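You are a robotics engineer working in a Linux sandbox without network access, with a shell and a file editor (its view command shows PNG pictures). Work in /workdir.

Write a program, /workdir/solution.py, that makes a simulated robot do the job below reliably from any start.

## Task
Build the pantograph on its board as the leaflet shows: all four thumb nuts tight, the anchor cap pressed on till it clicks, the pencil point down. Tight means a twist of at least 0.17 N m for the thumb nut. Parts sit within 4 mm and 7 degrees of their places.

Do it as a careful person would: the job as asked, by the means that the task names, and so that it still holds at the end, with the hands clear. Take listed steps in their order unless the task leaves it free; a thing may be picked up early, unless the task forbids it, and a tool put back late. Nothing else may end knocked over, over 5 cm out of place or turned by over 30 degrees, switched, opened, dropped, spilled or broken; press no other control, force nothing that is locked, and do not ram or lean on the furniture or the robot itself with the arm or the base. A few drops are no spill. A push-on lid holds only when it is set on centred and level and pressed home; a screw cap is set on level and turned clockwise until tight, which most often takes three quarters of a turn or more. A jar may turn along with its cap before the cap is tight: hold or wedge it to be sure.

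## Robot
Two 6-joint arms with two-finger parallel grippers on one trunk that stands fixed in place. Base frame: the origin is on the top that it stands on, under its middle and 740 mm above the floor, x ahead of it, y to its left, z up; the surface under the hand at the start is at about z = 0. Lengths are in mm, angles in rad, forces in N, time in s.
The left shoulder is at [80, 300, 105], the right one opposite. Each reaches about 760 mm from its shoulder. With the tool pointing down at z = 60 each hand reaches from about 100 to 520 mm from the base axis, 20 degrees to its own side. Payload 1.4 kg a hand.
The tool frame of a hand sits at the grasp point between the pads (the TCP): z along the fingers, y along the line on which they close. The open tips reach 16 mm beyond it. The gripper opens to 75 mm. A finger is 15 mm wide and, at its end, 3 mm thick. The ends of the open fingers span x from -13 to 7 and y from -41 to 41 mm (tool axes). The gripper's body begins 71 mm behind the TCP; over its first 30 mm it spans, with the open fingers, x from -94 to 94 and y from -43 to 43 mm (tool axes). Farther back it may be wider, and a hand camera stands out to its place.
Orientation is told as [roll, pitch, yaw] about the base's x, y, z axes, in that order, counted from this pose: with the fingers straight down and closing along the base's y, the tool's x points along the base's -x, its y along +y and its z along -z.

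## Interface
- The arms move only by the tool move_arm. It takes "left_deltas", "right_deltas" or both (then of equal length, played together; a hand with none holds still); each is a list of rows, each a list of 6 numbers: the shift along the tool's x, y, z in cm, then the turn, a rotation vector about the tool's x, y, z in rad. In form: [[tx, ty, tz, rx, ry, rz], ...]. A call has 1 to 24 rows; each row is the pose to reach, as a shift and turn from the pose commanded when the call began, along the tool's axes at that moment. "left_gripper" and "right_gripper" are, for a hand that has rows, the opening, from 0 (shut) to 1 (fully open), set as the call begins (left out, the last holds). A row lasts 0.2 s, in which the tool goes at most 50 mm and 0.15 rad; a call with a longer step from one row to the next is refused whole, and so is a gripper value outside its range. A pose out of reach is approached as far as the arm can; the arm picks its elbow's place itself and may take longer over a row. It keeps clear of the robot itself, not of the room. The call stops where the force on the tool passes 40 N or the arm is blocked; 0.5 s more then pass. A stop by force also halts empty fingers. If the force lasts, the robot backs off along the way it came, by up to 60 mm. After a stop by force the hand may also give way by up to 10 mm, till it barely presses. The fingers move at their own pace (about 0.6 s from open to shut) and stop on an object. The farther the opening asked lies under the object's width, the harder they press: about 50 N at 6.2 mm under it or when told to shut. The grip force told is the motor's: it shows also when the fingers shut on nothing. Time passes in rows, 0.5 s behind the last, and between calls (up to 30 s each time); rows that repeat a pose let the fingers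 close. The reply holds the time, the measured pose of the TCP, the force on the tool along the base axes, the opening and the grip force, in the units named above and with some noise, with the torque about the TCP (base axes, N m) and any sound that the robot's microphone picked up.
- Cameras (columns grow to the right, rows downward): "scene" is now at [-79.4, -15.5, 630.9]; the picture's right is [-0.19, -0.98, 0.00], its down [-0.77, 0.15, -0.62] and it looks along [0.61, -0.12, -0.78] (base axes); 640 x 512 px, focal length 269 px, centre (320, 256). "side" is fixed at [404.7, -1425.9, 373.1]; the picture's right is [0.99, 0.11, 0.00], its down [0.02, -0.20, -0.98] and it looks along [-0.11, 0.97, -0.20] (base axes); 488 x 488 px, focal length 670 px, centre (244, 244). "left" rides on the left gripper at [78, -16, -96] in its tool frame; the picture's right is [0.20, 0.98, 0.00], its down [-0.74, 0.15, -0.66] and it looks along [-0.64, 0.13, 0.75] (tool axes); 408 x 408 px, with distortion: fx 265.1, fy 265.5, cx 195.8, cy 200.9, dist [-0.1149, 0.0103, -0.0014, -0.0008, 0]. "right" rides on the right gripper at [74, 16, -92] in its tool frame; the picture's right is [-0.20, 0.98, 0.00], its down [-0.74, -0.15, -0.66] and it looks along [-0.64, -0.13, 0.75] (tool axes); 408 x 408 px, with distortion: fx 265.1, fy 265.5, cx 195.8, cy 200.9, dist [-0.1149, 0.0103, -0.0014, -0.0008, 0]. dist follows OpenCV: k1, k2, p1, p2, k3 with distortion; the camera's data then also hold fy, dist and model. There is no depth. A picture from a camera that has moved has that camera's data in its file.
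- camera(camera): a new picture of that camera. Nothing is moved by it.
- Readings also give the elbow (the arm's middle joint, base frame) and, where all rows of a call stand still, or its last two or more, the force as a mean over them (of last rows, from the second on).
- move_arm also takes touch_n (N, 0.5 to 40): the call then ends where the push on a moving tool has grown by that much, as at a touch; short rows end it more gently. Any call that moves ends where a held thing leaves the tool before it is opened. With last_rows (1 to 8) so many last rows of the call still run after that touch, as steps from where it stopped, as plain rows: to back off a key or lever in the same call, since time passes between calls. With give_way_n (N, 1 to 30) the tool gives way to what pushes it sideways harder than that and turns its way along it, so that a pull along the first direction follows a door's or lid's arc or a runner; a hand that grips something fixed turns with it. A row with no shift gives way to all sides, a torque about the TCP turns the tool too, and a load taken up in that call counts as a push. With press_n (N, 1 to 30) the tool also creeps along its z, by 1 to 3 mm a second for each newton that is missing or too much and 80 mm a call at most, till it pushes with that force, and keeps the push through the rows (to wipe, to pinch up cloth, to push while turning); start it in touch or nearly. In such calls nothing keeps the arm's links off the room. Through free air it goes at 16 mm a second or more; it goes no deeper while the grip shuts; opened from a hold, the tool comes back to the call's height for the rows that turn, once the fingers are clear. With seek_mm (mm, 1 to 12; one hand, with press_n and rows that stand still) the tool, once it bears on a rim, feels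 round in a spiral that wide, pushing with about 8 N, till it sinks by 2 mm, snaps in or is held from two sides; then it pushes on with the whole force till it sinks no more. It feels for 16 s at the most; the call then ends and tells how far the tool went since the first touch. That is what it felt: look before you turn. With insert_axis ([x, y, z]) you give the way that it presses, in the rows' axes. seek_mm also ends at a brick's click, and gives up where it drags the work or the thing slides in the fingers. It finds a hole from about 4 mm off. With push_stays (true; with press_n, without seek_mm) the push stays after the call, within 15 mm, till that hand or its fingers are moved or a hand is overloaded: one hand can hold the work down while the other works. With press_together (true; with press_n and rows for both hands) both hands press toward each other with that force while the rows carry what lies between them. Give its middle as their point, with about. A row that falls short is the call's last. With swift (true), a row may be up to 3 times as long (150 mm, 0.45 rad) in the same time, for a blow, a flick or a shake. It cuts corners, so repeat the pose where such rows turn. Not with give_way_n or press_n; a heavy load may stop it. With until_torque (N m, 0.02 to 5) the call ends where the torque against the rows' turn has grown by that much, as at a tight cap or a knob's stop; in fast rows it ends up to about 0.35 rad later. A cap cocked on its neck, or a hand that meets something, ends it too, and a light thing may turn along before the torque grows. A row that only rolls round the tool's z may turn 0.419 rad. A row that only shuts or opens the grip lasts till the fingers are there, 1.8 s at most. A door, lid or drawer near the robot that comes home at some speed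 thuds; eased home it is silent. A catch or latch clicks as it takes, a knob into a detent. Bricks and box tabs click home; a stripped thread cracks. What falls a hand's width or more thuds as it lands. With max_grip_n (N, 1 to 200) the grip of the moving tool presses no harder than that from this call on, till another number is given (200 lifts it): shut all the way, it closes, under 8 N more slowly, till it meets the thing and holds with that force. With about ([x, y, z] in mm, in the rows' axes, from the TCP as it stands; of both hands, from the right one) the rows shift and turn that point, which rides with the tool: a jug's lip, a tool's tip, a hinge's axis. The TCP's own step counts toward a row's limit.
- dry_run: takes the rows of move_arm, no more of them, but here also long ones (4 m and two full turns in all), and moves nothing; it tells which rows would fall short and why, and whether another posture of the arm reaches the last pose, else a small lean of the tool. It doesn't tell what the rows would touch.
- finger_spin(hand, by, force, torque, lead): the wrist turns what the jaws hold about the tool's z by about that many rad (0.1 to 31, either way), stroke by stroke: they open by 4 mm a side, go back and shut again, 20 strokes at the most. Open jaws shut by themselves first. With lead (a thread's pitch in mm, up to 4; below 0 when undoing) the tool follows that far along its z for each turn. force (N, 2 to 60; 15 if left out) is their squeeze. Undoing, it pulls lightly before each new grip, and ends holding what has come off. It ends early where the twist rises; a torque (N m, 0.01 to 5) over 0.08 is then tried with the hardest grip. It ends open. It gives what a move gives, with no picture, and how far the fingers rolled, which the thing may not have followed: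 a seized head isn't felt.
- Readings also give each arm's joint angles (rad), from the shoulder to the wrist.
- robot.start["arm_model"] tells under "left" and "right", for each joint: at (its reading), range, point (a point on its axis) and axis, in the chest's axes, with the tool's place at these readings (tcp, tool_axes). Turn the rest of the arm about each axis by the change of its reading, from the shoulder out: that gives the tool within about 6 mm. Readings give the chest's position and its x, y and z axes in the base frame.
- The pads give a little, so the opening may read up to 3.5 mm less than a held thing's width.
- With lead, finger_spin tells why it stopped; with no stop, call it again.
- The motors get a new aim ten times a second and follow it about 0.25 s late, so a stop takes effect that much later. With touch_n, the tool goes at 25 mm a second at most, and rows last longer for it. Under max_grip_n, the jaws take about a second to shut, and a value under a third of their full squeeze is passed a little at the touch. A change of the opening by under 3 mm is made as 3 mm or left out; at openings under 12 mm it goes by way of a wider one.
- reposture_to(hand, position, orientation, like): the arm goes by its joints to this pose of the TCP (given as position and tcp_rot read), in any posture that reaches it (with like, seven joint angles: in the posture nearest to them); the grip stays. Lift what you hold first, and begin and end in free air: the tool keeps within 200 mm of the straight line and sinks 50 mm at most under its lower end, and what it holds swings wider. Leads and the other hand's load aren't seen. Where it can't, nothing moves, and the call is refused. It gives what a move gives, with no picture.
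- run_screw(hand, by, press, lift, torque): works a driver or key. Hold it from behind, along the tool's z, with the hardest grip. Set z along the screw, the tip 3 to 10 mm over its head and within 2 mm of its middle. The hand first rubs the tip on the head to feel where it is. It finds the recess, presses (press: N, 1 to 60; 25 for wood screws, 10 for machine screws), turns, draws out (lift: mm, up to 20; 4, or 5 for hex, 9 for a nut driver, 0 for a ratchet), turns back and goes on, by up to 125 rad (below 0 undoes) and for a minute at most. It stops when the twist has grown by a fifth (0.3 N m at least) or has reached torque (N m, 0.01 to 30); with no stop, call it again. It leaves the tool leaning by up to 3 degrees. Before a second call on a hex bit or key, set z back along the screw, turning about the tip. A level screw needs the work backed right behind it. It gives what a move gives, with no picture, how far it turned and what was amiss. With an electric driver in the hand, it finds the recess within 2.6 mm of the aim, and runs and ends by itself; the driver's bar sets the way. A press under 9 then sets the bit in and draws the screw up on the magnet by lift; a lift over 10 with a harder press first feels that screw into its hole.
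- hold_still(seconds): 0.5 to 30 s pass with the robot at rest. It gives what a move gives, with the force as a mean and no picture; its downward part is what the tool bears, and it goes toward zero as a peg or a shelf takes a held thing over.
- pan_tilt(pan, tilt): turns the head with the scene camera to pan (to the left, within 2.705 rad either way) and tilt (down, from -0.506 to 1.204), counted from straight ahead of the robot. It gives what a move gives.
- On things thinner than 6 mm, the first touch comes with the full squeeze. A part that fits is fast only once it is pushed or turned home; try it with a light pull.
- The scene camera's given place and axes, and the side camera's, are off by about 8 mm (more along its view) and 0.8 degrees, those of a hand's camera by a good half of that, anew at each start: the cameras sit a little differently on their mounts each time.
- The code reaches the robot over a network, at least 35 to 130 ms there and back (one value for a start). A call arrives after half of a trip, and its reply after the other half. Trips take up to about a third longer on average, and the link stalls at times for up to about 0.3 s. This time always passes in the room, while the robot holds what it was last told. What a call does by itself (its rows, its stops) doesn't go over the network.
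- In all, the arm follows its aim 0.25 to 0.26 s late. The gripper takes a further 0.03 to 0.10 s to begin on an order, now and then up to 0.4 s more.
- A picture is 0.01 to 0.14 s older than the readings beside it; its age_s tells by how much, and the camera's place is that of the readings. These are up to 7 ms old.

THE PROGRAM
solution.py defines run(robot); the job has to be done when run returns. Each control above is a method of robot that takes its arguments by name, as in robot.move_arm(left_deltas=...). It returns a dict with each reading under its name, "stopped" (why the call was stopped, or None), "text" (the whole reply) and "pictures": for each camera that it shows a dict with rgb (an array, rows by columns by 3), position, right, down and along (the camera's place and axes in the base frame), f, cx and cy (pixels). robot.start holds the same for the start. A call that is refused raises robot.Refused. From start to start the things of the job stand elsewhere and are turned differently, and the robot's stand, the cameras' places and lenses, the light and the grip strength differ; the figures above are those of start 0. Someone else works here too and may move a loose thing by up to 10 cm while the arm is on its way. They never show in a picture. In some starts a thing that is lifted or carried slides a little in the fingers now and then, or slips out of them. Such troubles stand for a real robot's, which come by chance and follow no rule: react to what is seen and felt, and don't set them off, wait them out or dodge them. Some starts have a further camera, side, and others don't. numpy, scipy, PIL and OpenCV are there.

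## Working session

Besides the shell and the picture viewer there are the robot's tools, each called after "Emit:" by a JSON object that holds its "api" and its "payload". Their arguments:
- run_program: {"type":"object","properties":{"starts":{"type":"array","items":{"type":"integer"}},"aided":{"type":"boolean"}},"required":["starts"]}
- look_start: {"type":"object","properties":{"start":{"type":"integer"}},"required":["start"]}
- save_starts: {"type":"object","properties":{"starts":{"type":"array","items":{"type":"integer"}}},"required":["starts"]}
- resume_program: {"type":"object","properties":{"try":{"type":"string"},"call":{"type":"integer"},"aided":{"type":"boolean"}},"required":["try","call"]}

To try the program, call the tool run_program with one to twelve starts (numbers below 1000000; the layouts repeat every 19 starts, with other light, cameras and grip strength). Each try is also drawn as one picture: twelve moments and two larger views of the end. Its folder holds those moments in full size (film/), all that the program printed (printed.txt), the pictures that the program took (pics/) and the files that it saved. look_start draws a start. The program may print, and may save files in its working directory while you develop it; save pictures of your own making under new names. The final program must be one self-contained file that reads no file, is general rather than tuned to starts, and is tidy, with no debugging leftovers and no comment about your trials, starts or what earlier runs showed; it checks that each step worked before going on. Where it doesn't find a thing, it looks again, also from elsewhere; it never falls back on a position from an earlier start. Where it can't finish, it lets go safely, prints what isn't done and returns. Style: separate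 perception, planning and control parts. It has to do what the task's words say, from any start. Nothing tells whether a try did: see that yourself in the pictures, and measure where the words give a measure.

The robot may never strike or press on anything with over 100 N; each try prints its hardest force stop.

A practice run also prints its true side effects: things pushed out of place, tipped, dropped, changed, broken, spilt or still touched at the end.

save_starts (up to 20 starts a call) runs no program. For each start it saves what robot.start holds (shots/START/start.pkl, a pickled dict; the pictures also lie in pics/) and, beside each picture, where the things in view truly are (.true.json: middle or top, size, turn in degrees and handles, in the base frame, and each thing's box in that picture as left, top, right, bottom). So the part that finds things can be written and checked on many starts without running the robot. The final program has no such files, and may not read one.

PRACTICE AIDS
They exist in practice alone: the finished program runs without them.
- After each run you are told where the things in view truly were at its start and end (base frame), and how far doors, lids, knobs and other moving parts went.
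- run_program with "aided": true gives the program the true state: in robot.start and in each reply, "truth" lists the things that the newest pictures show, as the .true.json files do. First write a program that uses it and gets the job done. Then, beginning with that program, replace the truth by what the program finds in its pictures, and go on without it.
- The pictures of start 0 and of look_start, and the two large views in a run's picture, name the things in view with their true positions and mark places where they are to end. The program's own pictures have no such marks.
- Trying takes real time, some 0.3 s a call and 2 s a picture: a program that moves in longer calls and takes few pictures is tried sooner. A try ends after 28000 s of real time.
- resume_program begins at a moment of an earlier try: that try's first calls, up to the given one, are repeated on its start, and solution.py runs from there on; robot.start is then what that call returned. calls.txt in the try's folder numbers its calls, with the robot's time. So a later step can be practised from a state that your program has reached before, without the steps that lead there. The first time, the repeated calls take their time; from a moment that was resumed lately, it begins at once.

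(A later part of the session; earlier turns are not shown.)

```bash
cd /workdir && cat src/f_control.py src/g_planning.py; cat dev/lib.py dev/c6.py
```

```text
# ======================================================================================================
# Control: soft joints with friction
# ======================================================================================================

ROW_TIME, MOST_ROWS, ROW_SHIFT, ROW_TURN = 0.2, 24, 48.0, 0.145
OPEN_WIDTH = 75.0
TIP = 16.0
FAST, STEADY, SLOW = 190.0, 60.0, 25.0
JOINT_LAG = np.array([0.06, 0.05, 0.05, 0.14, 0.14, 0.14])
PULSE_GAIN = np.array([0.2, 0.6, 0.47, 0.35, 0.37, 0.36])


class Setback(Exception):
    """A step went otherwise than planned."""


def friction_band(joints):
    """How far the command has to lead each joint, upward and downward, to make it move."""
    out = 2.64 * np.sin(joints[1]) - 0.8
    middle, half = np.array([0, 0, -3, 0, 0, 0]), np.array([5, 18 + 4.5 * out, 18, 17, 15, 14])
    return (middle + half) * MRAD, (middle - half) * MRAD


def pulse_for(joints, change):
    """How far one row has to swing out to leave each joint moved by a few mrad."""
    out = 2.64 * np.sin(joints[1]) - 0.8
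    up, down = np.array([10, 28.5 + 8.6 * out, 23, 12, 20, 17]), -np.array([10, 37 + 10 * out, 27, 24, 27, 24])
    return np.where(np.abs(change) < 0.3 * MRAD, 0, np.where(change > 0, up, down) * MRAD + change / PULSE_GAIN)


class Hand:
    """One arm. Poses given to it are true ones; aim is what the motors were last told."""

    def __init__(self, robot, world, name):
        self.robot, self.world, self.name = robot, world, name
        start = robot.start
        self.model = world.add_arm(name, joints_for(name, read_pose(start, name)))
        self.mount = inverse(read_pose(start, name)) @ camera_pose(start['pictures'][name])
        self.camera = world.add('camera', [], self.model, self.mount, spread(3.7, 3.7, 4, 0.005, 0.005, 0.005))
        self.fingers = [world.add('finger', finger_solids(side), self.model, np.eye(4)) for side in (1, -1)]
        self.palm = world.add('palm', palm_solids(), self.model, np.eye(4))
        self.aim, self.held, self.parked = None, None, False
        self.note(start)

    @property
    def joints(self):
        return self.model.joints

    @property
    def tool(self):
        return self.model.tool()

    def note(self, reply):
        self.reply, self.width = reply, reply[self.name + '_gripper_width']
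        self.squeeze = reply[self.name + '_grasp_force']
        self.world.arm_moved(self.name, joints_for(self.name, read_pose(reply, self.name)))
        for finger, side in zip(self.fingers, (1, -1)):
            finger.pose = shift(0, side * self.width / 2, 0)

    def synchronise(self):
        """Tells the motors the pose that they read, so that the command is known again."""
        self.aim = self.joints.clip(JOINT_LOW + 0.01, JOINT_HIGH - 0.01)
        pose = forward(self.name, self.aim)[0]
        angles = Rotation.from_matrix((pose @ DOWN)[:3, :3]).as_euler('xyz')
        self.note(self.robot.reposture_to(hand=self.name, position=place_of(pose).tolist(), orientation=angles.tolist()))

    def send(self, aims, width=None, **options):
        """Plays joint commands, one a row; a step too long for a row takes several."""
        if self.aim is None:
            self.synchronise()
        rows, last = [], self.aim
        for aim in np.clip(aims, JOINT_LOW + 0.004, JOINT_HIGH - 0.004):
            step = twist_of(inverse(forward(self.name, last)[0]) @ forward(self.name, aim)[0])
            count = int(max(np.linalg.norm(step[:3]) / ROW_SHIFT, np.linalg.norm(step[3:]) / ROW_TURN)) + 1
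            rows += list(np.linspace(last, aim, count + (count > 1) + 1)[1:])
            last = aim
        if width is not None:
            options[self.name + '_gripper'] = float(np.clip(width / OPEN_WIDTH, 0, 1))
        for chunk in np.array_split(rows, -(-len(rows) // MOST_ROWS)):
            back = inverse(forward(self.name, self.aim)[0])
            deltas = [(twist_of(back @ forward(self.name, aim)[0]) * [0.1, 0.1, 0.1, 1, 1, 1]).tolist() for aim in chunk]
            before = self.joints.copy(), self.aim  # DEV
            self.note(self.robot.move_arm(**{self.name + '_deltas': deltas}, **options))
            self.aim = chunk[-1]
            log_move(self, before, chunk)  # DEV
            if self.reply['stopped'] or 'as far as the arm can' in self.reply['text']:
                self.aim = None
                raise Setback(f'the {self.name} arm was stopped ({self.reply["stopped"] or "out of reach"})')

    def leading(self, path):
        """The commands under which the joints follow a path in spite of their friction and lag."""
        path = np.array(path)
        steps = np.diff(np.vstack([self.joints, path]), axis=0)
        way = np.clip(np.cumsum(steps, 0) - np.cumsum(np.vstack([np.zeros((3, 6)), steps]), 0)[:-3], -1, 1)
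        way = np.where(np.abs(path - self.joints).max(0) < 1.5 * MRAD, 0, np.clip(way / MRAD, -1, 1))
        up, down = np.array([friction_band(joints) for joints in path]).transpose(1, 0, 2)
        aims = path + np.where(way > 0, up, -down) * way
        aims[:-1] += JOINT_LAG / ROW_TIME * steps[1:]
        return list(aims)

    def follow(self, path, width=None):
        """Runs through joint readings, one a row, and rests at the last with no strain on the joints."""
        aims = self.leading(path)
        self.send(aims + [aims[-1], path[-1]], width)

    def pace(self, waypoints, speed, start=None):
        """Joint readings row by row along straight lines in joint space, easing in and out."""
        points = np.array([self.joints if start is None else start] + list(waypoints))
        poses = [forward(self.name, joints)[0] for joints in points]
        costs = [max(np.linalg.norm(twist[:3]), 330 * np.linalg.norm(twist[3:]), 300 * np.abs(b - a).max(), 1e-6)
                 for twist, a, b in zip([twist_of(inverse(p) @ q) for p, q in zip(poses, poses[1:])], points, points[1:])]
        marks = np.r_[0, np.cumsum(costs)]
        count = int(marks[-1] / (speed * ROW_TIME)) + 1
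        steps = np.r_[0.5, np.ones(count - 1), 0.5, 0.2] if speed > SLOW else np.ones(count)
        at = np.cumsum(steps) / steps.sum() * marks[-1]
        return np.array([np.interp(at, marks, column) for column in points.T]).T

    def line(self, goal, start=None):
        """Joint readings along the tool's straight way to a pose; it leans outward where it must."""
        start = self.tool if start is None else start
        twist = twist_of(inverse(start) @ goal)
        count = int(max(np.linalg.norm(twist[:3]) / 12, np.linalg.norm(twist[3:]) / 0.1)) + 1
        way = [self.nearest(start @ pose_of(twist * k / count)) for k in range(1, count + 1)]
        if any(joints is None for joints in way):
            raise Setback(f'the {self.name} hand cannot reach')
        return way

    def nearest(self, tool, margin=0.02):
        """Joint readings for the tool's place, with the least outward lean that brings it within reach."""
        place = place_of(tool)
        axis = unit(np.cross(place - arm_base(self.name), Z))
        for lean in np.arange(0, 50) * DEG:
            joints = self.model.joints_to_read(shift(*place) @ turn(axis * lean) @ shift(*-place) @ tool)
            if joint_margin(joints) >= margin:
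                return joints
        return None

    def glide(self, goal, speed=SLOW, width=None):
        self.follow(self.pace(self.line(goal), speed), width)

    def error_at(self, goal, point):
        """The twist from the tool to the goal at a point that rides with it, and how the joints change it."""
        here = carry(self.tool, point)
        error = np.r_[carry(goal, point) - here, twist_of(goal @ inverse(self.tool))[3:]]
        return error, adjoint(shift(*-here)) @ forward(self.name, self.model.true_joints(self.joints))[1]

    def trim(self, goal, point, tolerance, tries=7):
        """Jogs the joints by short pulses till the pose is met, with the wrist alone where that is enough."""
        tolerance = np.array(tolerance, float)
        for attempt in range(tries + 1):
            error, rates = self.error_at(goal, point)
            if np.all(np.abs(error) < tolerance) or attempt == tries:
                return attempt < tries
            for chosen in ([3, 4], [3, 4, 5], [1, 3, 4, 5], [0, 1, 3, 4, 5], [0, 1, 2, 3, 4, 5]):
                change = np.zeros(6)
                change[chosen] = np.linalg.lstsq(rates[:, chosen] / tolerance[:, None], error / tolerance, rcond=None)[0]
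                if np.all(np.abs(error - rates @ change) < 0.75 * tolerance):
                    break
            here = self.joints
            if np.abs(change).max() > 16 * MRAD:
                self.follow([here + change / 2, here + change])
            else:
                self.send([here, here + pulse_for(here, change), here])

    def sunk(self, depth, point):
        """The joint readings after the shoulder alone has lowered a point of the tool by this much."""
        joints, goal = self.joints.copy(), carry(self.tool, point)[2] - depth
        for _ in range(3):
            x, y, z = carry(self.model.tool(joints), point) - arm_base(self.name)
            joints[1] += (z + arm_base(self.name)[2] - goal) / (np.hypot(x, y) - LINKS[0][0])
        return joints

    def sink(self, depth, point, speed=10.0, rest=True, **options):
        """Lowers a point of the tool by the shoulder alone, while friction holds the other joints."""
        count = int(abs(depth) / (speed * ROW_TIME)) + 1
        aims = self.leading(np.linspace(self.joints, self.sunk(depth, point), count + 1)[1:])
        self.send(aims + aims[-1:], **options)
        if rest:
            self.relax()

    def relax(self, width=None, rows=1, **options):
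        self.send([self.joints] * rows, width, **options)

    def set_width(self, width, **options):
        self.send([self.joints if self.aim is None else self.aim] * 2, width, **options)


def camera_pose(picture):
    left, _, right = np.linalg.svd(np.array([picture['right'], picture['down'], picture['along']], float).T)
    pose = shift(*picture['position'])
    pose[:3, :3] = left @ right
    return pose


# ======================================================================================================
# Planning: keeping clear
# ======================================================================================================

HOUSING = housing_solids()
WORK_MARGIN = 0.05
NEAREST_RADIUS = 150.0


def gap_between(first, first_pose, second, second_pose, enough):
    """A lower bound of the distance between two solids, or enough if they lie farther apart."""
    relative = inverse(first_pose) @ second_pose
    middle = carry(relative, second.middle)
    if (first.planes[:, :3] @ middle + first.planes[:, 3]).max() > second.radius + enough:
        return enough
    gaps = [(carry(pose, np.vstack([b.vertices, b.edges[:, 0]])) @ a.planes[:, :3].T + a.planes[:, 3]).max(1).min()
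            for a, b, pose in ((first, second, relative), (second, first, inverse(relative)))]
    return min(*gaps, enough)


class Obstacles:
    """All that stands on the table, but for some bodies."""

    def __init__(self, world, spared=()):
        arms = list(world.arms.values())
        self.solids = [(solid, pose) for body in world.bodies
                       if body.known and body not in spared and not any(body.rides_on(arm) for arm in arms)
                       for pose in [world.pose(body)] for solid in body.solids if not solid.flat]
        self.middles = np.array([carry(pose, solid.middle) for solid, pose in self.solids]).reshape(-1, 3)
        self.radii = np.array([solid.radius for solid, _ in self.solids])
        self.tops = np.array([carry(pose, solid.vertices)[:, 2].max() for solid, pose in self.solids])

    def gap(self, moving, enough):
        """The least distance of these (solid, pose) pairs from the obstacles and the table, up to enough."""
        for solid, pose in moving:
            low = carry(pose, solid.vertices)[:, 2].min()
            enough = min(enough, low)
            near = np.linalg.norm(self.middles - carry(pose, solid.middle), axis=1) < self.radii + solid.radius + enough
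            for index in np.flatnonzero(near & (self.tops > low - enough)):
                enough = gap_between(*self.solids[index], solid, pose, enough)
        return enough


def gripper_at(hand, tool, width):
    fingers = [(solid, tool @ shift(0, side * width / 2, 0)) for finger, side in zip(hand.fingers, (1, -1))
               for solid in finger.solids]
    tips = [(solid, pose @ shift(0, 0, TIP - FINGER[0, 0, 2])) for solid, pose in fingers[::2]]
    return tips + fingers[1::2] + [(solid, tool) for solid in HOUSING]


def load_at(hand, tool):
    return [(solid, tool @ hand.held.pose) for solid in hand.held.solids if not solid.flat] if hand.held else []


def workable(hand, tool, margin=WORK_MARGIN):
    """Whether the arm reaches this pose with room to trim it, and without folding onto itself."""
    if np.linalg.norm((place_of(tool) - arm_base(hand.name))[:2]) < NEAREST_RADIUS:
        return False
    return joint_margin(hand.model.joints_to_read(tool)) >= margin


def route(hand, goal, width):
    """Joint readings for a way to the goal: straight up, across at the lowest clear height, straight down."""
    obstacles, start = Obstacles(hand.world), hand.tool
    best = -np.inf, None
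    for height in np.arange(min(start[2, 3], goal[2, 3]), 230, 15):
        over_start, over_goal = (shift(0, 0, max(height - pose[2, 3], 0)) @ pose for pose in (start, goal))
        try:
            up, down = hand.line(over_start), hand.line(over_goal, goal)[::-1] + [hand.nearest(goal)]
        except Setback:
            continue
        count = int(np.abs(up[-1] - down[0]).max() / 0.06) + 2
        tools = [hand.model.tool(joints) for joints in np.linspace(up[-1], down[0], count)]
        gaps = [obstacles.gap(gripper_at(hand, tool, width) + load_at(hand, tool), 20) for tool in tools]
        wanted = np.minimum(18, 8 + 0.15 * np.linalg.norm(place_of(goal) - place_of(start)) + 20 * np.abs(up[-1] - down[0]).max())
        if min(gaps) >= wanted:
            return up, down
        best = max(best, (min(gaps), (up, down)), key=lambda pair: pair[0])
    if best[0] < 5:
        raise Setback(f'no clear way for the {hand.name} hand')
    return best[1]


def travel(hand, goal, width=None):
    """Takes the hand to a pose in free air."""
    up, down = route(hand, goal, max(hand.width, width or 0))
    legs = [hand.pace(up, STEADY * 1.5)] if np.abs(up[-1] - hand.joints).max() > 0.02 else []
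    legs.append(hand.pace(down[:1], FAST, up[-1] if legs else None))
    if np.abs(down[-1] - down[0]).max() > 0.02:
        legs.append(hand.pace(down, STEADY * 1.5, down[0]))
    hand.follow(np.vstack(legs), width)
    hand.parked = False


def park(hand):
    """Raises the hand and swings it out to its own side."""
    if not hand.parked:
        travel(hand, forward(hand.name, np.array([1.45 * SIDE[hand.name], -0.2, 0.1, -0.3, 0, 0]))[0])
        hand.parked = True
import glob,pickle,sys,time
for f in sorted(glob.glob('/workdir/src/[a-y]_*.py')): exec(compile(open(f).read(),f,'exec'))
np.set_printoptions(precision=2,suppress=True,linewidth=200)
def cam_pose(c):
    T=shift(*c['position']);R=np.array([c['right'],c['down'],c['along']]).T;u,_,vt=np.linalg.svd(R);T[:3,:3]=u@vt;return T
def draw(view,items,scale=2,rot=True,gamma=.8):
    im=(255*(((view.image-10)/255).clip(0,1))**gamma).astype(np.uint8)[...,::-1]
    im=cv2.resize(im,None,fx=scale,fy=scale,interpolation=cv2.INTER_CUBIC)
    for body,pose in items:
        o=Outline(view,body,pose)
        if len(o.points)<1: continue
        seen,found,off,n=o.measure(pose,2);px=o.trace(pose)[0]
        for p,s,f,d in zip(px,seen,found,off):
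            if s: cv2.circle(im,tuple((((p+.5)*scale-.5)*8).round().astype(int).tolist()),8,(0,255,0) if f and abs(d)<.9 else (0,0,255),-1,shift=3)
    return im[::-1,::-1].copy() if rot and im.shape[0]==im.shape[1] else im
def grid(ims,cols,out='/workdir/tmp/s.png'):
    H=max(i.shape[0] for i in ims);W=max(i.shape[1] for i in ims);rows=(len(ims)+cols-1)//cols
    S=np.zeros((rows*H,cols*W,3),np.uint8)
    for k,i in enumerate(ims): S[k//cols*H:k//cols*H+i.shape[0],k%cols*W:k%cols*W+i.shape[1]]=i
    cv2.imwrite(out,S)
def label(im,t): cv2.putText(im,t,(3,13),0,.45,(0,0,255),1);return im
class ShapeStats:
    """per-solid shift and stretch (mm at the solid's rim) that the pictures ask for; the pose per picture is free within cov"""
    def __init__(s): s.d={}
    def add(s,view,body,pose,cov,reach=3,key=None,skip_resting=True):
        o=Outline(view,body,pose)
        if len(o.points)<6: return
        seen,found,off,n=o.measure(pose,reach);M=np.einsum('ni,nij->nj',n,o.motion(pose));ns=len(body.solids)
        A=np.zeros((len(off),ns*6))
        for i,so in enumerate(o.dev[0]):
            k=body.solids.index(so);half=np.maximum(np.ptp(so.vertices,axis=0)/2,1e-3)
            A[i,6*k:6*k+3]=M[i,:3];A[i,6*k+3:6*k+6]=M[i,:3]*(o.points[i]-so.middle)/half
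            if so.flat: A[i,6*k+2]=A[i,6*k+5]=0
        ok=found&~(o.dev[1]&skip_resting)
        s.d.setdefault(key or body.name,(body,[]))[1].append((A[ok],M[ok],off[ok],cov))
    def report(s):
        for name,(body,L) in s.d.items():
            x=np.zeros(L[0][0].shape[1]);ps=[np.zeros(6) for _ in L]
            for sc in(2,1,.7,.5,.5):
                H=np.eye(len(x))*4;g=np.zeros(len(x));rs=[];st=[]
                for (A,M,off,cov),p in zip(L,ps):
                    r=off-A@x-M@p;w=1/(1+(r/sc)**2)/.5**2;rs.append(r)
                    Hi=np.linalg.inv(M.T@(M*w[:,None])+np.linalg.inv(cov+np.eye(6)*1e-10));Bm=A.T@(M*w[:,None])
                    H+=A.T@(A*w[:,None])-Bm@Hi@Bm.T;g+=A.T@(w*off)-Bm@Hi@(M.T@(w*off));st.append((Hi,w))
                x=np.linalg.solve(H,g);ps=[Hi@(M.T@(w*(off-A@x))) for (A,M,off,cov),(Hi,w) in zip(L,st)]
            AA=np.vstack([l[0] for l in L]);r=np.concatenate(rs);print(name,len(L),'pictures')
            for k,so in enumerate(body.solids):
                m=np.abs(AA[:,6*k:6*k+3]).sum(1)>0
                if m.sum()>10: print('  ',k,MATERIALS[so.material],so.middle.round(1),'n',m.sum(),'shift',x[6*k:6*k+3],'grow',x[6*k+3:6*k+6],'mad %.2f'%np.median(np.abs(r[m])))
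from lib import *
RUNS=['011_start%d'%k for k in(1,2,4,5,9,17)]
def truth_pose(t,z=0): return shift(t['centre'][0],t['centre'][1],z)@turn(Z*t['yaw']*DEG)
def setup(st):
    W=World();R={}
    for h in HANDS:
        a=W.add_arm(h,joints_for(h,read_pose(st,h)))
        M=inverse(read_pose(st,h))@cam_pose(st['pictures'][h])
        R[h]=dict(arm=a,given=M,cam=W.add('camera',[],a,M,spread(3.7,3.7,4,*[.005]*3)),
          f=[W.add('finger',finger_solids(s),a,shift(0,s*37.5,0)) for s in(1,-1)],palm=W.add('palm',palm_solids(),a,np.eye(4)))
    tr={t['name']:t for t in st['truth']};C=spread(.5,.5,.05,1e-4,1e-4,.4*DEG)
    B=[W.add('board',board_solids(),None,truth_pose(tr['pantograph board']),C),W.add('rack',rack_solids(),None,truth_pose(tr['bar board']),C),
       W.add('tray',tray_solids(),None,truth_pose(tr['thick pencil'])@shift(-28,-76,0),spread(2,2,.05,1e-4,1e-4,1*DEG))]
    P=[]
    for t in st['truth']:
        n=t['name'];z=t.get('foot_top_z',[0])[0]
        if t.get('tilt',0) not in(0,1,180): continue
        so,dz={'pivot':(pivot_solids('black'),0),'tracer pivot':(pivot_solids('red'),0),'thumb nut':(nut_solids(),0),'anchor cap':(cap_solids(),0),'thick pencil':(pencil_solids(),0),
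          'plain long bar':(bar_solids((-95,0,95)),0),'socket bar':(bar_solids((-95,0),95),0),'short bar':(bar_solids((-47.5,47.5)),0)}.get(n,(None,0))
        if so: P.append(W.add(n,so,None,truth_pose(t,z+dz),spread(1,1,.1,1e-3,1e-3,1*DEG)))
    return W,R,B,P
S=ShapeStats()
def replay(run,visit=None):
    st,L=pickle.load(open(f'/workdir/runs/{run}/log.pkl','rb'));W,R,B,P=setup(st);k=0
    for e in L:
        h=e[1]
        if e[0]=='scene': continue
        if e[0]=='move':
            W.arm_moved(h,joints_for(h,read_pose(e[3],h)));w=e[3][h+'_gripper_width']
            for f,s in zip(R[h]['f'],(1,-1)): f.pose=shift(0,s*w/2,0)
            continue
        W.arm_moved(h,joints_for(h,cam_pose(e[2])@inverse(R[h]['given'])))
        v=View(W,R[h]['cam'],e[2]);fits={}
        for b in R[h]['f']*(w>10 and k%30<4)+B+P:
            T,J=W.between(v.camera,b);C=J@W.covariance@J.T
            if b in P and (k%30<2 or np.linalg.norm(T[:3,3])>260): continue
            f=track(v,b,T,C);fits[b]=f,C
            if f.support>8 and f.quality>.55: W.fuse(v.camera,b,f.seen,f.information,spread(*[.05 if b in B else .4]*3,*[2e-4 if b in B else .01]*3))
            if b.name=='finger': v.hidden=v.cover(R[h]['f']+[R[h]['palm']],3)
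        if visit: visit(k,v,fits,W)
        k+=1
    return W,R,B,P
if __name__=='__main__':
    best={};Q={}
    def visit(k,v,fits,W):
        for b,(f,C) in fits.items():
            if b.name=='finger' or f.expected<8: continue
            Q.setdefault(b.name,[]).append(f.quality)
            if f.quality>.4: S.add(v,b,f.pose,C,skip_resting=False)
            key=b.name;T=f.pose
            if b.name in('rack','tray'): continue
            c=carry(T,[*SITES['anchor'],30]) if b.name=='board' else carry(T,[95 if 'socket' in key else 47,0,8] if 'bar' in key else b.solids[0].middle+[0,0,5]);p=v.project(c)
            if v.inside(p,45) and not v.hidden[int(p[1])-25:int(p[1])+25,int(p[0])-25:int(p[0])+25].any():
                im=draw(v,[(b,T)],4,False);x,y=(p*4).astype(int);best.setdefault(key,[]).append((np.linalg.norm(c),im[y-160:y+160,x-160:x+160][::-1,::-1].copy()))
                best[key]=sorted(best[key],key=lambda a:a[0])[:3]
    for r in RUNS:
        W,R,B,P=replay(r,visit)
        print([(p.name[:5],carry(inverse(B[2].pose),p.pose[:3,3]).round(1).tolist()) for p in P if 'penc' in p.name or 'pivot' in p.name and p.pose[2,3]>5],[carry(inverse(B[1].pose),p.pose[:3,3]).round(1).tolist() for p in P if 'bar' in p.name])
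    S.report();print({k:np.percentile(q,[10,50]).round(2).tolist() for k,q in Q.items()})
    grid([i for k in best for d,i in best[k][:3 if k in('board','pivot') else 2]],5)
```

View /workdir/start0/pics/000_scene.png

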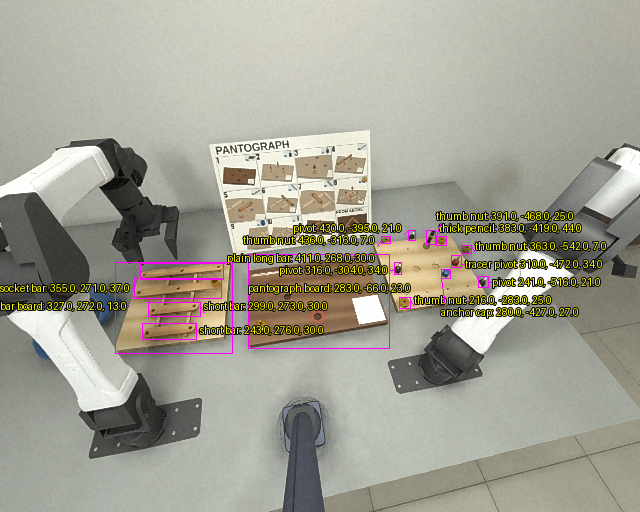

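```bash
cd /workdir && cat exp/calib_data.py; ls shots/0 shots/0/pics; cat shots/0/pics/*scene.true.json | head -c 3500; ls runs | tail -20
```

```text
import sys,pickle
sys.path.insert(0,'/workdir/src')
from a_geometry import *
LOG=[]
def strip(o): return {k:v for k,v in o.items() if k not in('pictures','text')}
class A:
    def __init__(s,robot,h):
        s.r=robot;s.h=h;s.q=joints_for(h,read_pose(robot.start,h))
    def go(s,q,grip=None):
        T0=forward(s.h,s.q)[0];T1=forward(s.h,q)[0];d=twist_of(inverse(T0)@T1)
        n=int(max(np.linalg.norm(d[:3])/35,np.linalg.norm(d[3:])/.11,np.abs(q-s.q).max()/.11))+1
        if n>21: s.go((q+s.q)/2,grip);return s.go(q,grip)
        rows=[list(twist_of(inverse(T0)@forward(s.h,s.q+(q-s.q)*k/n)[0])*[.1,.1,.1,1,1,1]) for k in range(1,n+1)]
        a={s.h+'_deltas':rows+rows[-1:]*3}
        if grip is not None:a[s.h+'_gripper']=grip
        o=s.r.move_arm(**a);s.q=q;LOG.append(('move',s.h,q,strip(o)))
        if o['stopped'] or 'out of reach' in o['text']: print(o['text'][-200:])
    def pic(s):
        o=s.r.camera(camera=s.h);LOG.append(('pic',s.h,o['pictures'][s.h],strip(o)))
def run(robot):
    tr={t['name']:t for t in robot.start['truth']};rng=np.random.default_rng(int(robot.start['left_position'][0]*10))
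    B=np.array(tr['pantograph board']['centre'][:2]);pb=np.array(tr['thick pencil']['centre'][:2])+[-60,15];bb=np.array(tr['bar board']['centre'][:2])
    As={h:A(robot,h) for h in HANDS}
    def park(h):
        a=As[h];q=a.q.copy();q[1:]=[-.25,.1,-.25,0,0];a.go(q);q=q.copy();q[0]=1.35*SIDE[h];a.go(q)
    for h in HANDS: park(h)
    for pan,tilt in [(0,1.1),(-.6,1.1),(.6,1.1)]:
        robot.pan_tilt(pan=pan,tilt=tilt);o=robot.camera(camera='scene');LOG.append(('scene','scene',o['pictures']['scene'],strip(o)))
    for h in HANDS:
        a=As[h]
        for c,half,zs,n in [(bb if h=='left' else pb,(90,120),(85,150) if h=='left' else (125,170),12),(B,(80,140),(85,140),18)]:
            q=a.q.copy();q[0]=np.arctan2(*(c-arm_base(h)[:2])[::-1]);q[1:]=[-.1,0,-.2,0,0];a.go(q)
            k=0
            for _ in range(3000):
                p=np.r_[c+rng.uniform(-1,1,2)*half,rng.uniform(*zs)];d=p-arm_base(h);az=np.arctan2(d[1],d[0])
                wide=k%3==2
                T=shift(*p)@turn(az*Z)@turn(np.array([rng.uniform(-1,1),rng.uniform(-1,1),0])*(.45 if wide else .2))@turn(Z*rng.uniform(-1.9,1.9))@DOWN
                if wide: T=shift(0,0,25)@T
                q=joints_for(h,T)
                if joint_margin(q)<.04 or np.hypot(*d[:2])<190: continue
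                low=min(carry(forward(h,a.q+(q-a.q)*t)[0],[[0,40,16],[0,-40,16],[100,0,-70],[-94,0,-71]])[:,2].min() for t in np.linspace(0,1,8))
                if low<zs[0]-20: continue
                a.go(q,[1,1,.5,0,.25,.75][k%6]);a.pic();k+=1
                if k==n:break
        park(h)
    pickle.dump(({k:v for k,v in robot.start.items()},LOG),open('log.pkl','wb'))
shots/0:
pics
start.pkl

shots/0/pics:
000_left.json
000_left.png
000_left.true.json
000_right.json
000_right.png
000_right.true.json
000_scene.json
000_scene.png
000_scene.true.json
000_side.json
000_side.png
000_side.true.json
{"time_s": 0.0, "things": [{"name": "pantograph board", "centre": [283.0, -66.0, 23.0], "size": [330.0, 210.0, 46.0], "yaw": -91.0, "tilt": 0, "foot_top_z": [0.0, 46.0], "box": [248, 254, 389, 348]}, {"name": "pivot", "centre": [316.0, -304.0, 34.0], "size": [16.0, 18.0, 42.0], "yaw": -92.0, "tilt": 0, "foot_top_z": [13.0, 55.0], "box": [394, 262, 401, 274]}, {"name": "pivot", "centre": [241.0, -516.0, 21.0], "size": [16.0, 18.0, 42.0], "yaw": 125.0, "tilt": 0, "foot_top_z": [0.0, 42.0], "box": [478, 276, 488, 287]}, {"name": "pivot", "centre": [430.0, -395.0, 21.0], "size": [16.0, 18.0, 42.0], "yaw": 118.0, "tilt": 0, "foot_top_z": [0.0, 42.0], "box": [408, 230, 415, 240]}, {"name": "tracer pivot", "centre": [310.0, -472.0, 34.0], "size": [16.0, 18.0, 42.0], "yaw": -92.0, "tilt": 0, "foot_top_z": [13.0, 55.0], "box": [451, 255, 461, 267]}, {"name": "plain long bar", "centre": [411.0, 268.0, 30.0], "size": [212.0, 22.0, 8.0], "yaw": -93.0, "tilt": 0, "foot_top_z": [26.0, 34.0], "box": [140, 263, 223, 279]}, {"name": "socket bar", "centre": [355.0, 271.0, 37.0], "size": [212.0, 22.0, 22.0], "yaw": -93.0, "tilt": 0, "foot_top_z": [26.0, 48.0], "box": [134, 278, 221, 298]}, {"name":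 "short bar", "centre": [299.0, 273.0, 30.0], "size": [117.0, 22.0, 8.0], "yaw": -93.0, "tilt": 0, "foot_top_z": [26.0, 34.0], "box": [148, 302, 200, 316]}, {"name": "short bar", "centre": [243.0, 276.0, 30.0], "size": [117.0, 22.0, 8.0], "yaw": -93.0, "tilt": 0, "foot_top_z": [26.0, 34.0], "box": [142, 323, 196, 339]}, {"name": "thick pencil", "centre": [383.0, -419.0, 44.0], "size": [11.0, 11.0, 80.0], "yaw": -92.0, "tilt": 1, "foot_top_z": [4.0, 84.0], "box": [426, 230, 435, 244]}, {"name": "thumb nut", "centre": [216.0, -283.0, 25.0], "size": [25.0, 25.0, 14.0], "yaw": -111.0, "tilt": 0, "foot_top_z": [18.0, 32.0], "box": [399, 297, 410, 308]}, {"name": "thumb nut", "centre": [436.0, -316.0, 7.0], "size": [25.0, 25.0, 14.0], "yaw": 166.0, "tilt": 0, "foot_top_z": [0.0, 14.0], "box": [381, 236, 390, 243]}, {"name": "thumb nut", "centre": [363.0, -542.0, 7.0], "size": [25.0, 25.0, 14.0], "yaw": 155.0, "tilt": 180, "foot_top_z": [0.0, 14.0], "box": [461, 245, 471, 253]}, {"name": "thumb nut", "centre": [391.0, -468.0, 25.0], "size": [25.0, 25.0, 14.0], "yaw": -6.0, "tilt": 0, "foot_top_z": [18.0, 32.0], "box": [436, 236, 446, 245]}, {"name": "anchor cap", "centre": [280.0, -427.0, 27.0], "size": [18.0, 18.0, 18.0], "yaw": -166.0, "tilt": 0, "foot_top_z": [18.0, 36.0], "box": [441, 269, 450, 278]}, {"name": "bar board", "centre": [327.0, 272.0, 13.0], "size": [240.0, 220.0, 26.0], "yaw": -93.0, "tilt": 0, "foot_top_z": [0.0, 26.0], "box": [115, 262, 232, 353]}]}003_start3
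004_start3
005_start0
006_start0
007_start0
007_start6
008_start11
008_start13
008_start7
008_start8
009_start13
009_start7
009_start8
010_start0
011_start1
011_start17
011_start2
011_start4
011_start5
011_start9
```

```bash
cd /workdir && python - <<'E'
import pickle
st,L=pickle.load(open('runs/011_start1/log.pkl','rb'))
for e in L[:3]+L[-3:]:
    if e[0]=='move': print(e[3]);break
for e in L:
    if e[0]=='pic': print({k:v for k,v in e[2].items() if k!='rgb'},e[3]);break
for e in L:
    if e[0]=='scene': print({k:v for k,v in e[2].items() if k!='rgb'})
print(st.keys())
E
head -5 runs/011_start1/calls.txt | cut -c1-200; ls runs/011_start1; du -sh runs; df -h . | tail -1
```

```text
{'stopped': None, 't': 2.4, 'left_position': [267.9, 422.2, 212.4], 'left_tcp_rot': [0.0, -0.382, 0.525], 'left_contact_force': [0.2, 0.5, -2.0], 'left_mean force': [-0.76, 1.21, -2.26], 'left_torque': [-0.01, -0.05, -0.06], 'left_gripper_width': 75.0, 'left_grasp_force': 0.0, 'left_joint angles': [-0.532, -0.243, 0.0, 1.688, 1.314, 1.567, -0.007], 'left_elbow': [23.0, 278.0, 361.1], 'right_position': [398.2, -292.9, 121.9], 'right_tcp_rot': [0.012, 0.019, -0.007], 'right_contact_force': [0.3, -0.2, 0.6], 'right_mean force': [0.16, -0.07, 0.01], 'right_torque': [0.01, -0.01, 0.0], 'right_gripper_width': 75.0, 'right_grasp_force': 0.1, 'right_joint angles': [0.012, 0.452, 0.0, 1.286, 1.422, 1.559, 0.019], 'right_elbow': [195.0, -298.2, 343.0], "left joints allow a turn about the tool's z of": [2.269, -2.094], 'chest position': [0.0, -0.1, 105.0], 'chest axes': [[1.0, 0.0, 0.0], [0.0, 1.0, 0.0], [0.0, 0.0, 1.0]], 'head pan, tilt': [0.124, 1.112], 'truth': [{'name': 'pantograph board', 'centre': [308.0, 78.0, 23.0], 'size': [330.0, 210.0, 46.0], 'yaw': -85.0, 'tilt': 0, 'foot_top_z': [0.0, 46.0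]}, {'name': 'pivot', 'centre': [205.0, -164.0, 21.0], 'size': [16.0, 18.0, 42.0], 'yaw': 120.0, 'tilt': 0, 'foot_top_z': [0.0, 42.0]}, {'name': 'pivot', 'centre': [330.0, -207.0, 34.0], 'size': [16.0, 18.0, 42.0], 'yaw': -90.0, 'tilt': 0, 'foot_top_z': [13.0, 55.0]}, {'name': 'pivot', 'centre': [449.0, -206.0, 21.0], 'size': [16.0, 18.0, 42.0], 'yaw': 113.0, 'tilt': 0, 'foot_top_z': [0.0, 42.0]}, {'name': 'tracer pivot', 'centre': [360.0, -371.0, 21.0], 'size': [16.0, 18.0, 42.0], 'yaw': -146.0, 'tilt': 0, 'foot_top_z': [0.0, 42.0]}, {'name': 'plain long bar', 'centre': [358.0, 426.0, 30.0], 'size': [212.0, 22.0, 8.0], 'yaw': -81.0, 'tilt': 0, 'foot_top_z': [26.0, 34.0]}, {'name': 'socket bar', 'centre': [303.0, 418.0, 37.0], 'size': [212.0, 22.0, 22.0], 'yaw': -81.0, 'tilt': 0, 'foot_top_z': [26.0, 48.0]}, {'name': 'short bar', 'centre': [247.0, 409.0, 30.0], 'size': [117.0, 22.0, 8.0], 'yaw': -81.0, 'tilt': 0, 'foot_top_z': [26.0, 34.0]}, {'name': 'short bar', 'centre': [192.0, 401.0, 30.0], 'size': [117.0, 22.0, 8.0], 'yaw': -81.0, 'tilt': 0, 'foot_top_z': [26.0, 34.0]}, {'name': 'thick pencil', 'centre': [401.0, -264.0, 44.0], 'size': [11.0, 11.0, 80.0], 'yaw': -90.0, 'tilt': 1, 'foot_top_z': [4.0, 84.0]}, {'name': 'thumb nut', 'centre': [363.0, -169.0, 25.0], 'size': [25.0, 25.0, 14.0], 'yaw': -20.0, 'tilt': 0, 'foot_top_z': [18.0, 32.0]}, {'name': 'thumb nut', 'centre': [255.0, -207.0, 25.0], 'size': [25.0, 25.0, 14.0], 'yaw': -90.0, 'tilt': 0, 'foot_top_z': [18.0, 32.0]}, {'name': 'thumb nut', 'centre': [294.0, -297.0, 25.0], 'size': [25.0, 25.0, 14.0], 'yaw': 95.0, 'tilt': 0, 'foot_top_z': [18.0, 32.0]}, {'name': 'thumb nut', 'centre': [414.0, -362.0, 12.0], 'size': [25.0, 25.0, 14.0], 'yaw': -179.0, 'tilt': 90, 'foot_top_z': [-5.0, 28.0]}, {'name': 'anchor cap',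 'centre': [208.0, -361.0, 9.0], 'size': [18.0, 18.0, 18.0], 'yaw': -47.0, 'tilt': 90, 'foot_top_z': [-1.0, 19.0]}, {'name': 'pivot board', 'centre': [325.0, -235.0, 20.0], 'size': [240.0, 220.0, 40.0], 'yaw': -90.0, 'tilt': 0, 'foot_top_z': [0.0, 40.0]}]}
{'position': array([232.1, 416. , 185.2]), 'right': array([-0.9296,  0.27  , -0.251 ]), 'down': array([0.0297, 0.7334, 0.6791]), 'along': array([ 0.3675,  0.6238, -0.6898]), 'f': 265.1, 'cx': 195.8, 'cy': 200.9, 'fy': 265.5, 'dist': array([-0.1149,  0.0103, -0.0014, -0.0008,  0.    ]), 'model': 'radial', 'age_s': 0.025} {'stopped': None, 'taken': '', 'truth': [{'name': 'pantograph board', 'centre': [308.0, 78.0, 23.0], 'size': [330.0, 210.0, 46.0], 'yaw': -85.0, 'tilt': 0, 'foot_top_z': [0.0, 46.0]}, {'name': 'pivot', 'centre': [205.0, -164.0, 21.0], 'size': [16.0, 18.0, 42.0], 'yaw': 120.0, 'tilt': 0, 'foot_top_z': [0.0, 42.0]}, {'name': 'pivot', 'centre': [330.0, -207.0, 34.0], 'size': [16.0, 18.0, 42.0], 'yaw': -90.0, 'tilt': 0, 'foot_top_z': [13.0, 55.0]}, {'name': 'pivot', 'centre': [449.0, -206.0, 21.0], 'size': [16.0, 18.0, 42.0], 'yaw': 113.0, 'tilt': 0, 'foot_top_z': [0.0, 42.0]}, {'name': 'tracer pivot', 'centre': [360.0, -371.0, 21.0], 'size': [16.0, 18.0, 42.0], 'yaw': -146.0, 'tilt': 0, 'foot_top_z': [0.0, 42.0]}, {'name': 'plain long bar', 'centre': [358.0, 426.0, 30.0], 'size': [212.0, 22.0, 8.0], 'yaw': -81.0, 'tilt': 0, 'foot_top_z': [26.0, 34.0]}, {'name': 'socket bar', 'centre': [303.0, 418.0, 37.0], 'size': [212.0, 22.0, 22.0], 'yaw': -81.0, 'tilt': 0, 'foot_top_z': [26.0, 48.0]}, {'name': 'short bar', 'centre': [247.0, 409.0, 30.0], 'size': [117.0, 22.0, 8.0], 'yaw': -81.0, 'tilt': 0, 'foot_top_z': [26.0, 34.0]}, {'name': 'short bar', 'centre': [192.0, 401.0, 30.0], 'size': [117.0, 22.0, 8.0], 'yaw':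 -81.0, 'tilt': 0, 'foot_top_z': [26.0, 34.0]}, {'name': 'thick pencil', 'centre': [401.0, -264.0, 44.0], 'size': [11.0, 11.0, 80.0], 'yaw': -90.0, 'tilt': 1, 'foot_top_z': [4.0, 84.0]}, {'name': 'thumb nut', 'centre': [363.0, -169.0, 25.0], 'size': [25.0, 25.0, 14.0], 'yaw': -20.0, 'tilt': 0, 'foot_top_z': [18.0, 32.0]}, {'name': 'thumb nut', 'centre': [255.0, -207.0, 25.0], 'size': [25.0, 25.0, 14.0], 'yaw': -90.0, 'tilt': 0, 'foot_top_z': [18.0, 32.0]}, {'name': 'thumb nut', 'centre': [294.0, -297.0, 25.0], 'size': [25.0, 25.0, 14.0], 'yaw': 95.0, 'tilt': 0, 'foot_top_z': [18.0, 32.0]}, {'name': 'thumb nut', 'centre': [414.0, -362.0, 12.0], 'size': [25.0, 25.0, 14.0], 'yaw': -179.0, 'tilt': 90, 'foot_top_z': [-5.0, 28.0]}, {'name': 'anchor cap', 'centre': [208.0, -361.0, 9.0], 'size': [18.0, 18.0, 18.0], 'yaw': -47.0, 'tilt': 90, 'foot_top_z': [-1.0, 19.0]}, {'name': 'bar board', 'centre': [275.0, 413.0, 13.0], 'size': [240.0, 220.0, 26.0], 'yaw': -81.0, 'tilt': 0, 'foot_top_z': [0.0, 26.0]}]}
{'position': array([-9.210e+01,  1.000e-01,  6.159e+02]), 'right': array([ 0.0013, -1.    ,  0.    ]), 'down': array([-0.8907, -0.0012, -0.4547]), 'along': array([ 4.547e-01,  6.000e-04, -8.907e-01]), 'f': 253.0, 'cx': 320.0, 'cy': 256.0, 'age_s': 0.022}
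{'position': array([-103.9,  -38.3,  615.9]), 'right': array([-0.5641, -0.8257,  0.    ]), 'down': array([-0.7354,  0.5024, -0.4547]), 'along': array([ 0.3754, -0.2565, -0.8907]), 'f': 253.0, 'cx': 320.0, 'cy': 256.0, 'age_s': 0.052}
{'position': array([-103.9,   38.4,  615.9]), 'right': array([ 0.5642, -0.8256,  0.    ]), 'down': array([-0.7353, -0.5025, -0.4548]), 'along': array([ 0.3755,  0.2566, -0.8906]), 'f': 253.0, 'cx': 320.0, 'cy': 256.0, 'age_s': 0.048}
dict_keys(['stopped', 'text', 't', 'left_position', 'left_tcp_rot', 'left_contact_force', 'left_torque', 'left_gripper_width', 'left_grasp_force', 'left_joint angles', 'left_elbow', 'right_position', 'right_tcp_rot', 'right_contact_force', 'right_torque', 'right_gripper_width', 'right_grasp_force', 'right_joint angles', 'right_elbow', 'chest position', 'chest axes', 'head pan, tilt', 'truth', 'pictures', 'arm_model'])
1 2.4 s move_arm
2 5.3 s move_arm
3 7.9 s move_arm
4 11.8 s move_arm
5 13.0 s pan_tilt
calls.txt
film
film.png
log.pkl
pics
printed.txt
solution.py
458M	runs
/dev/vda        252G  2.2G   80G   3% /
```

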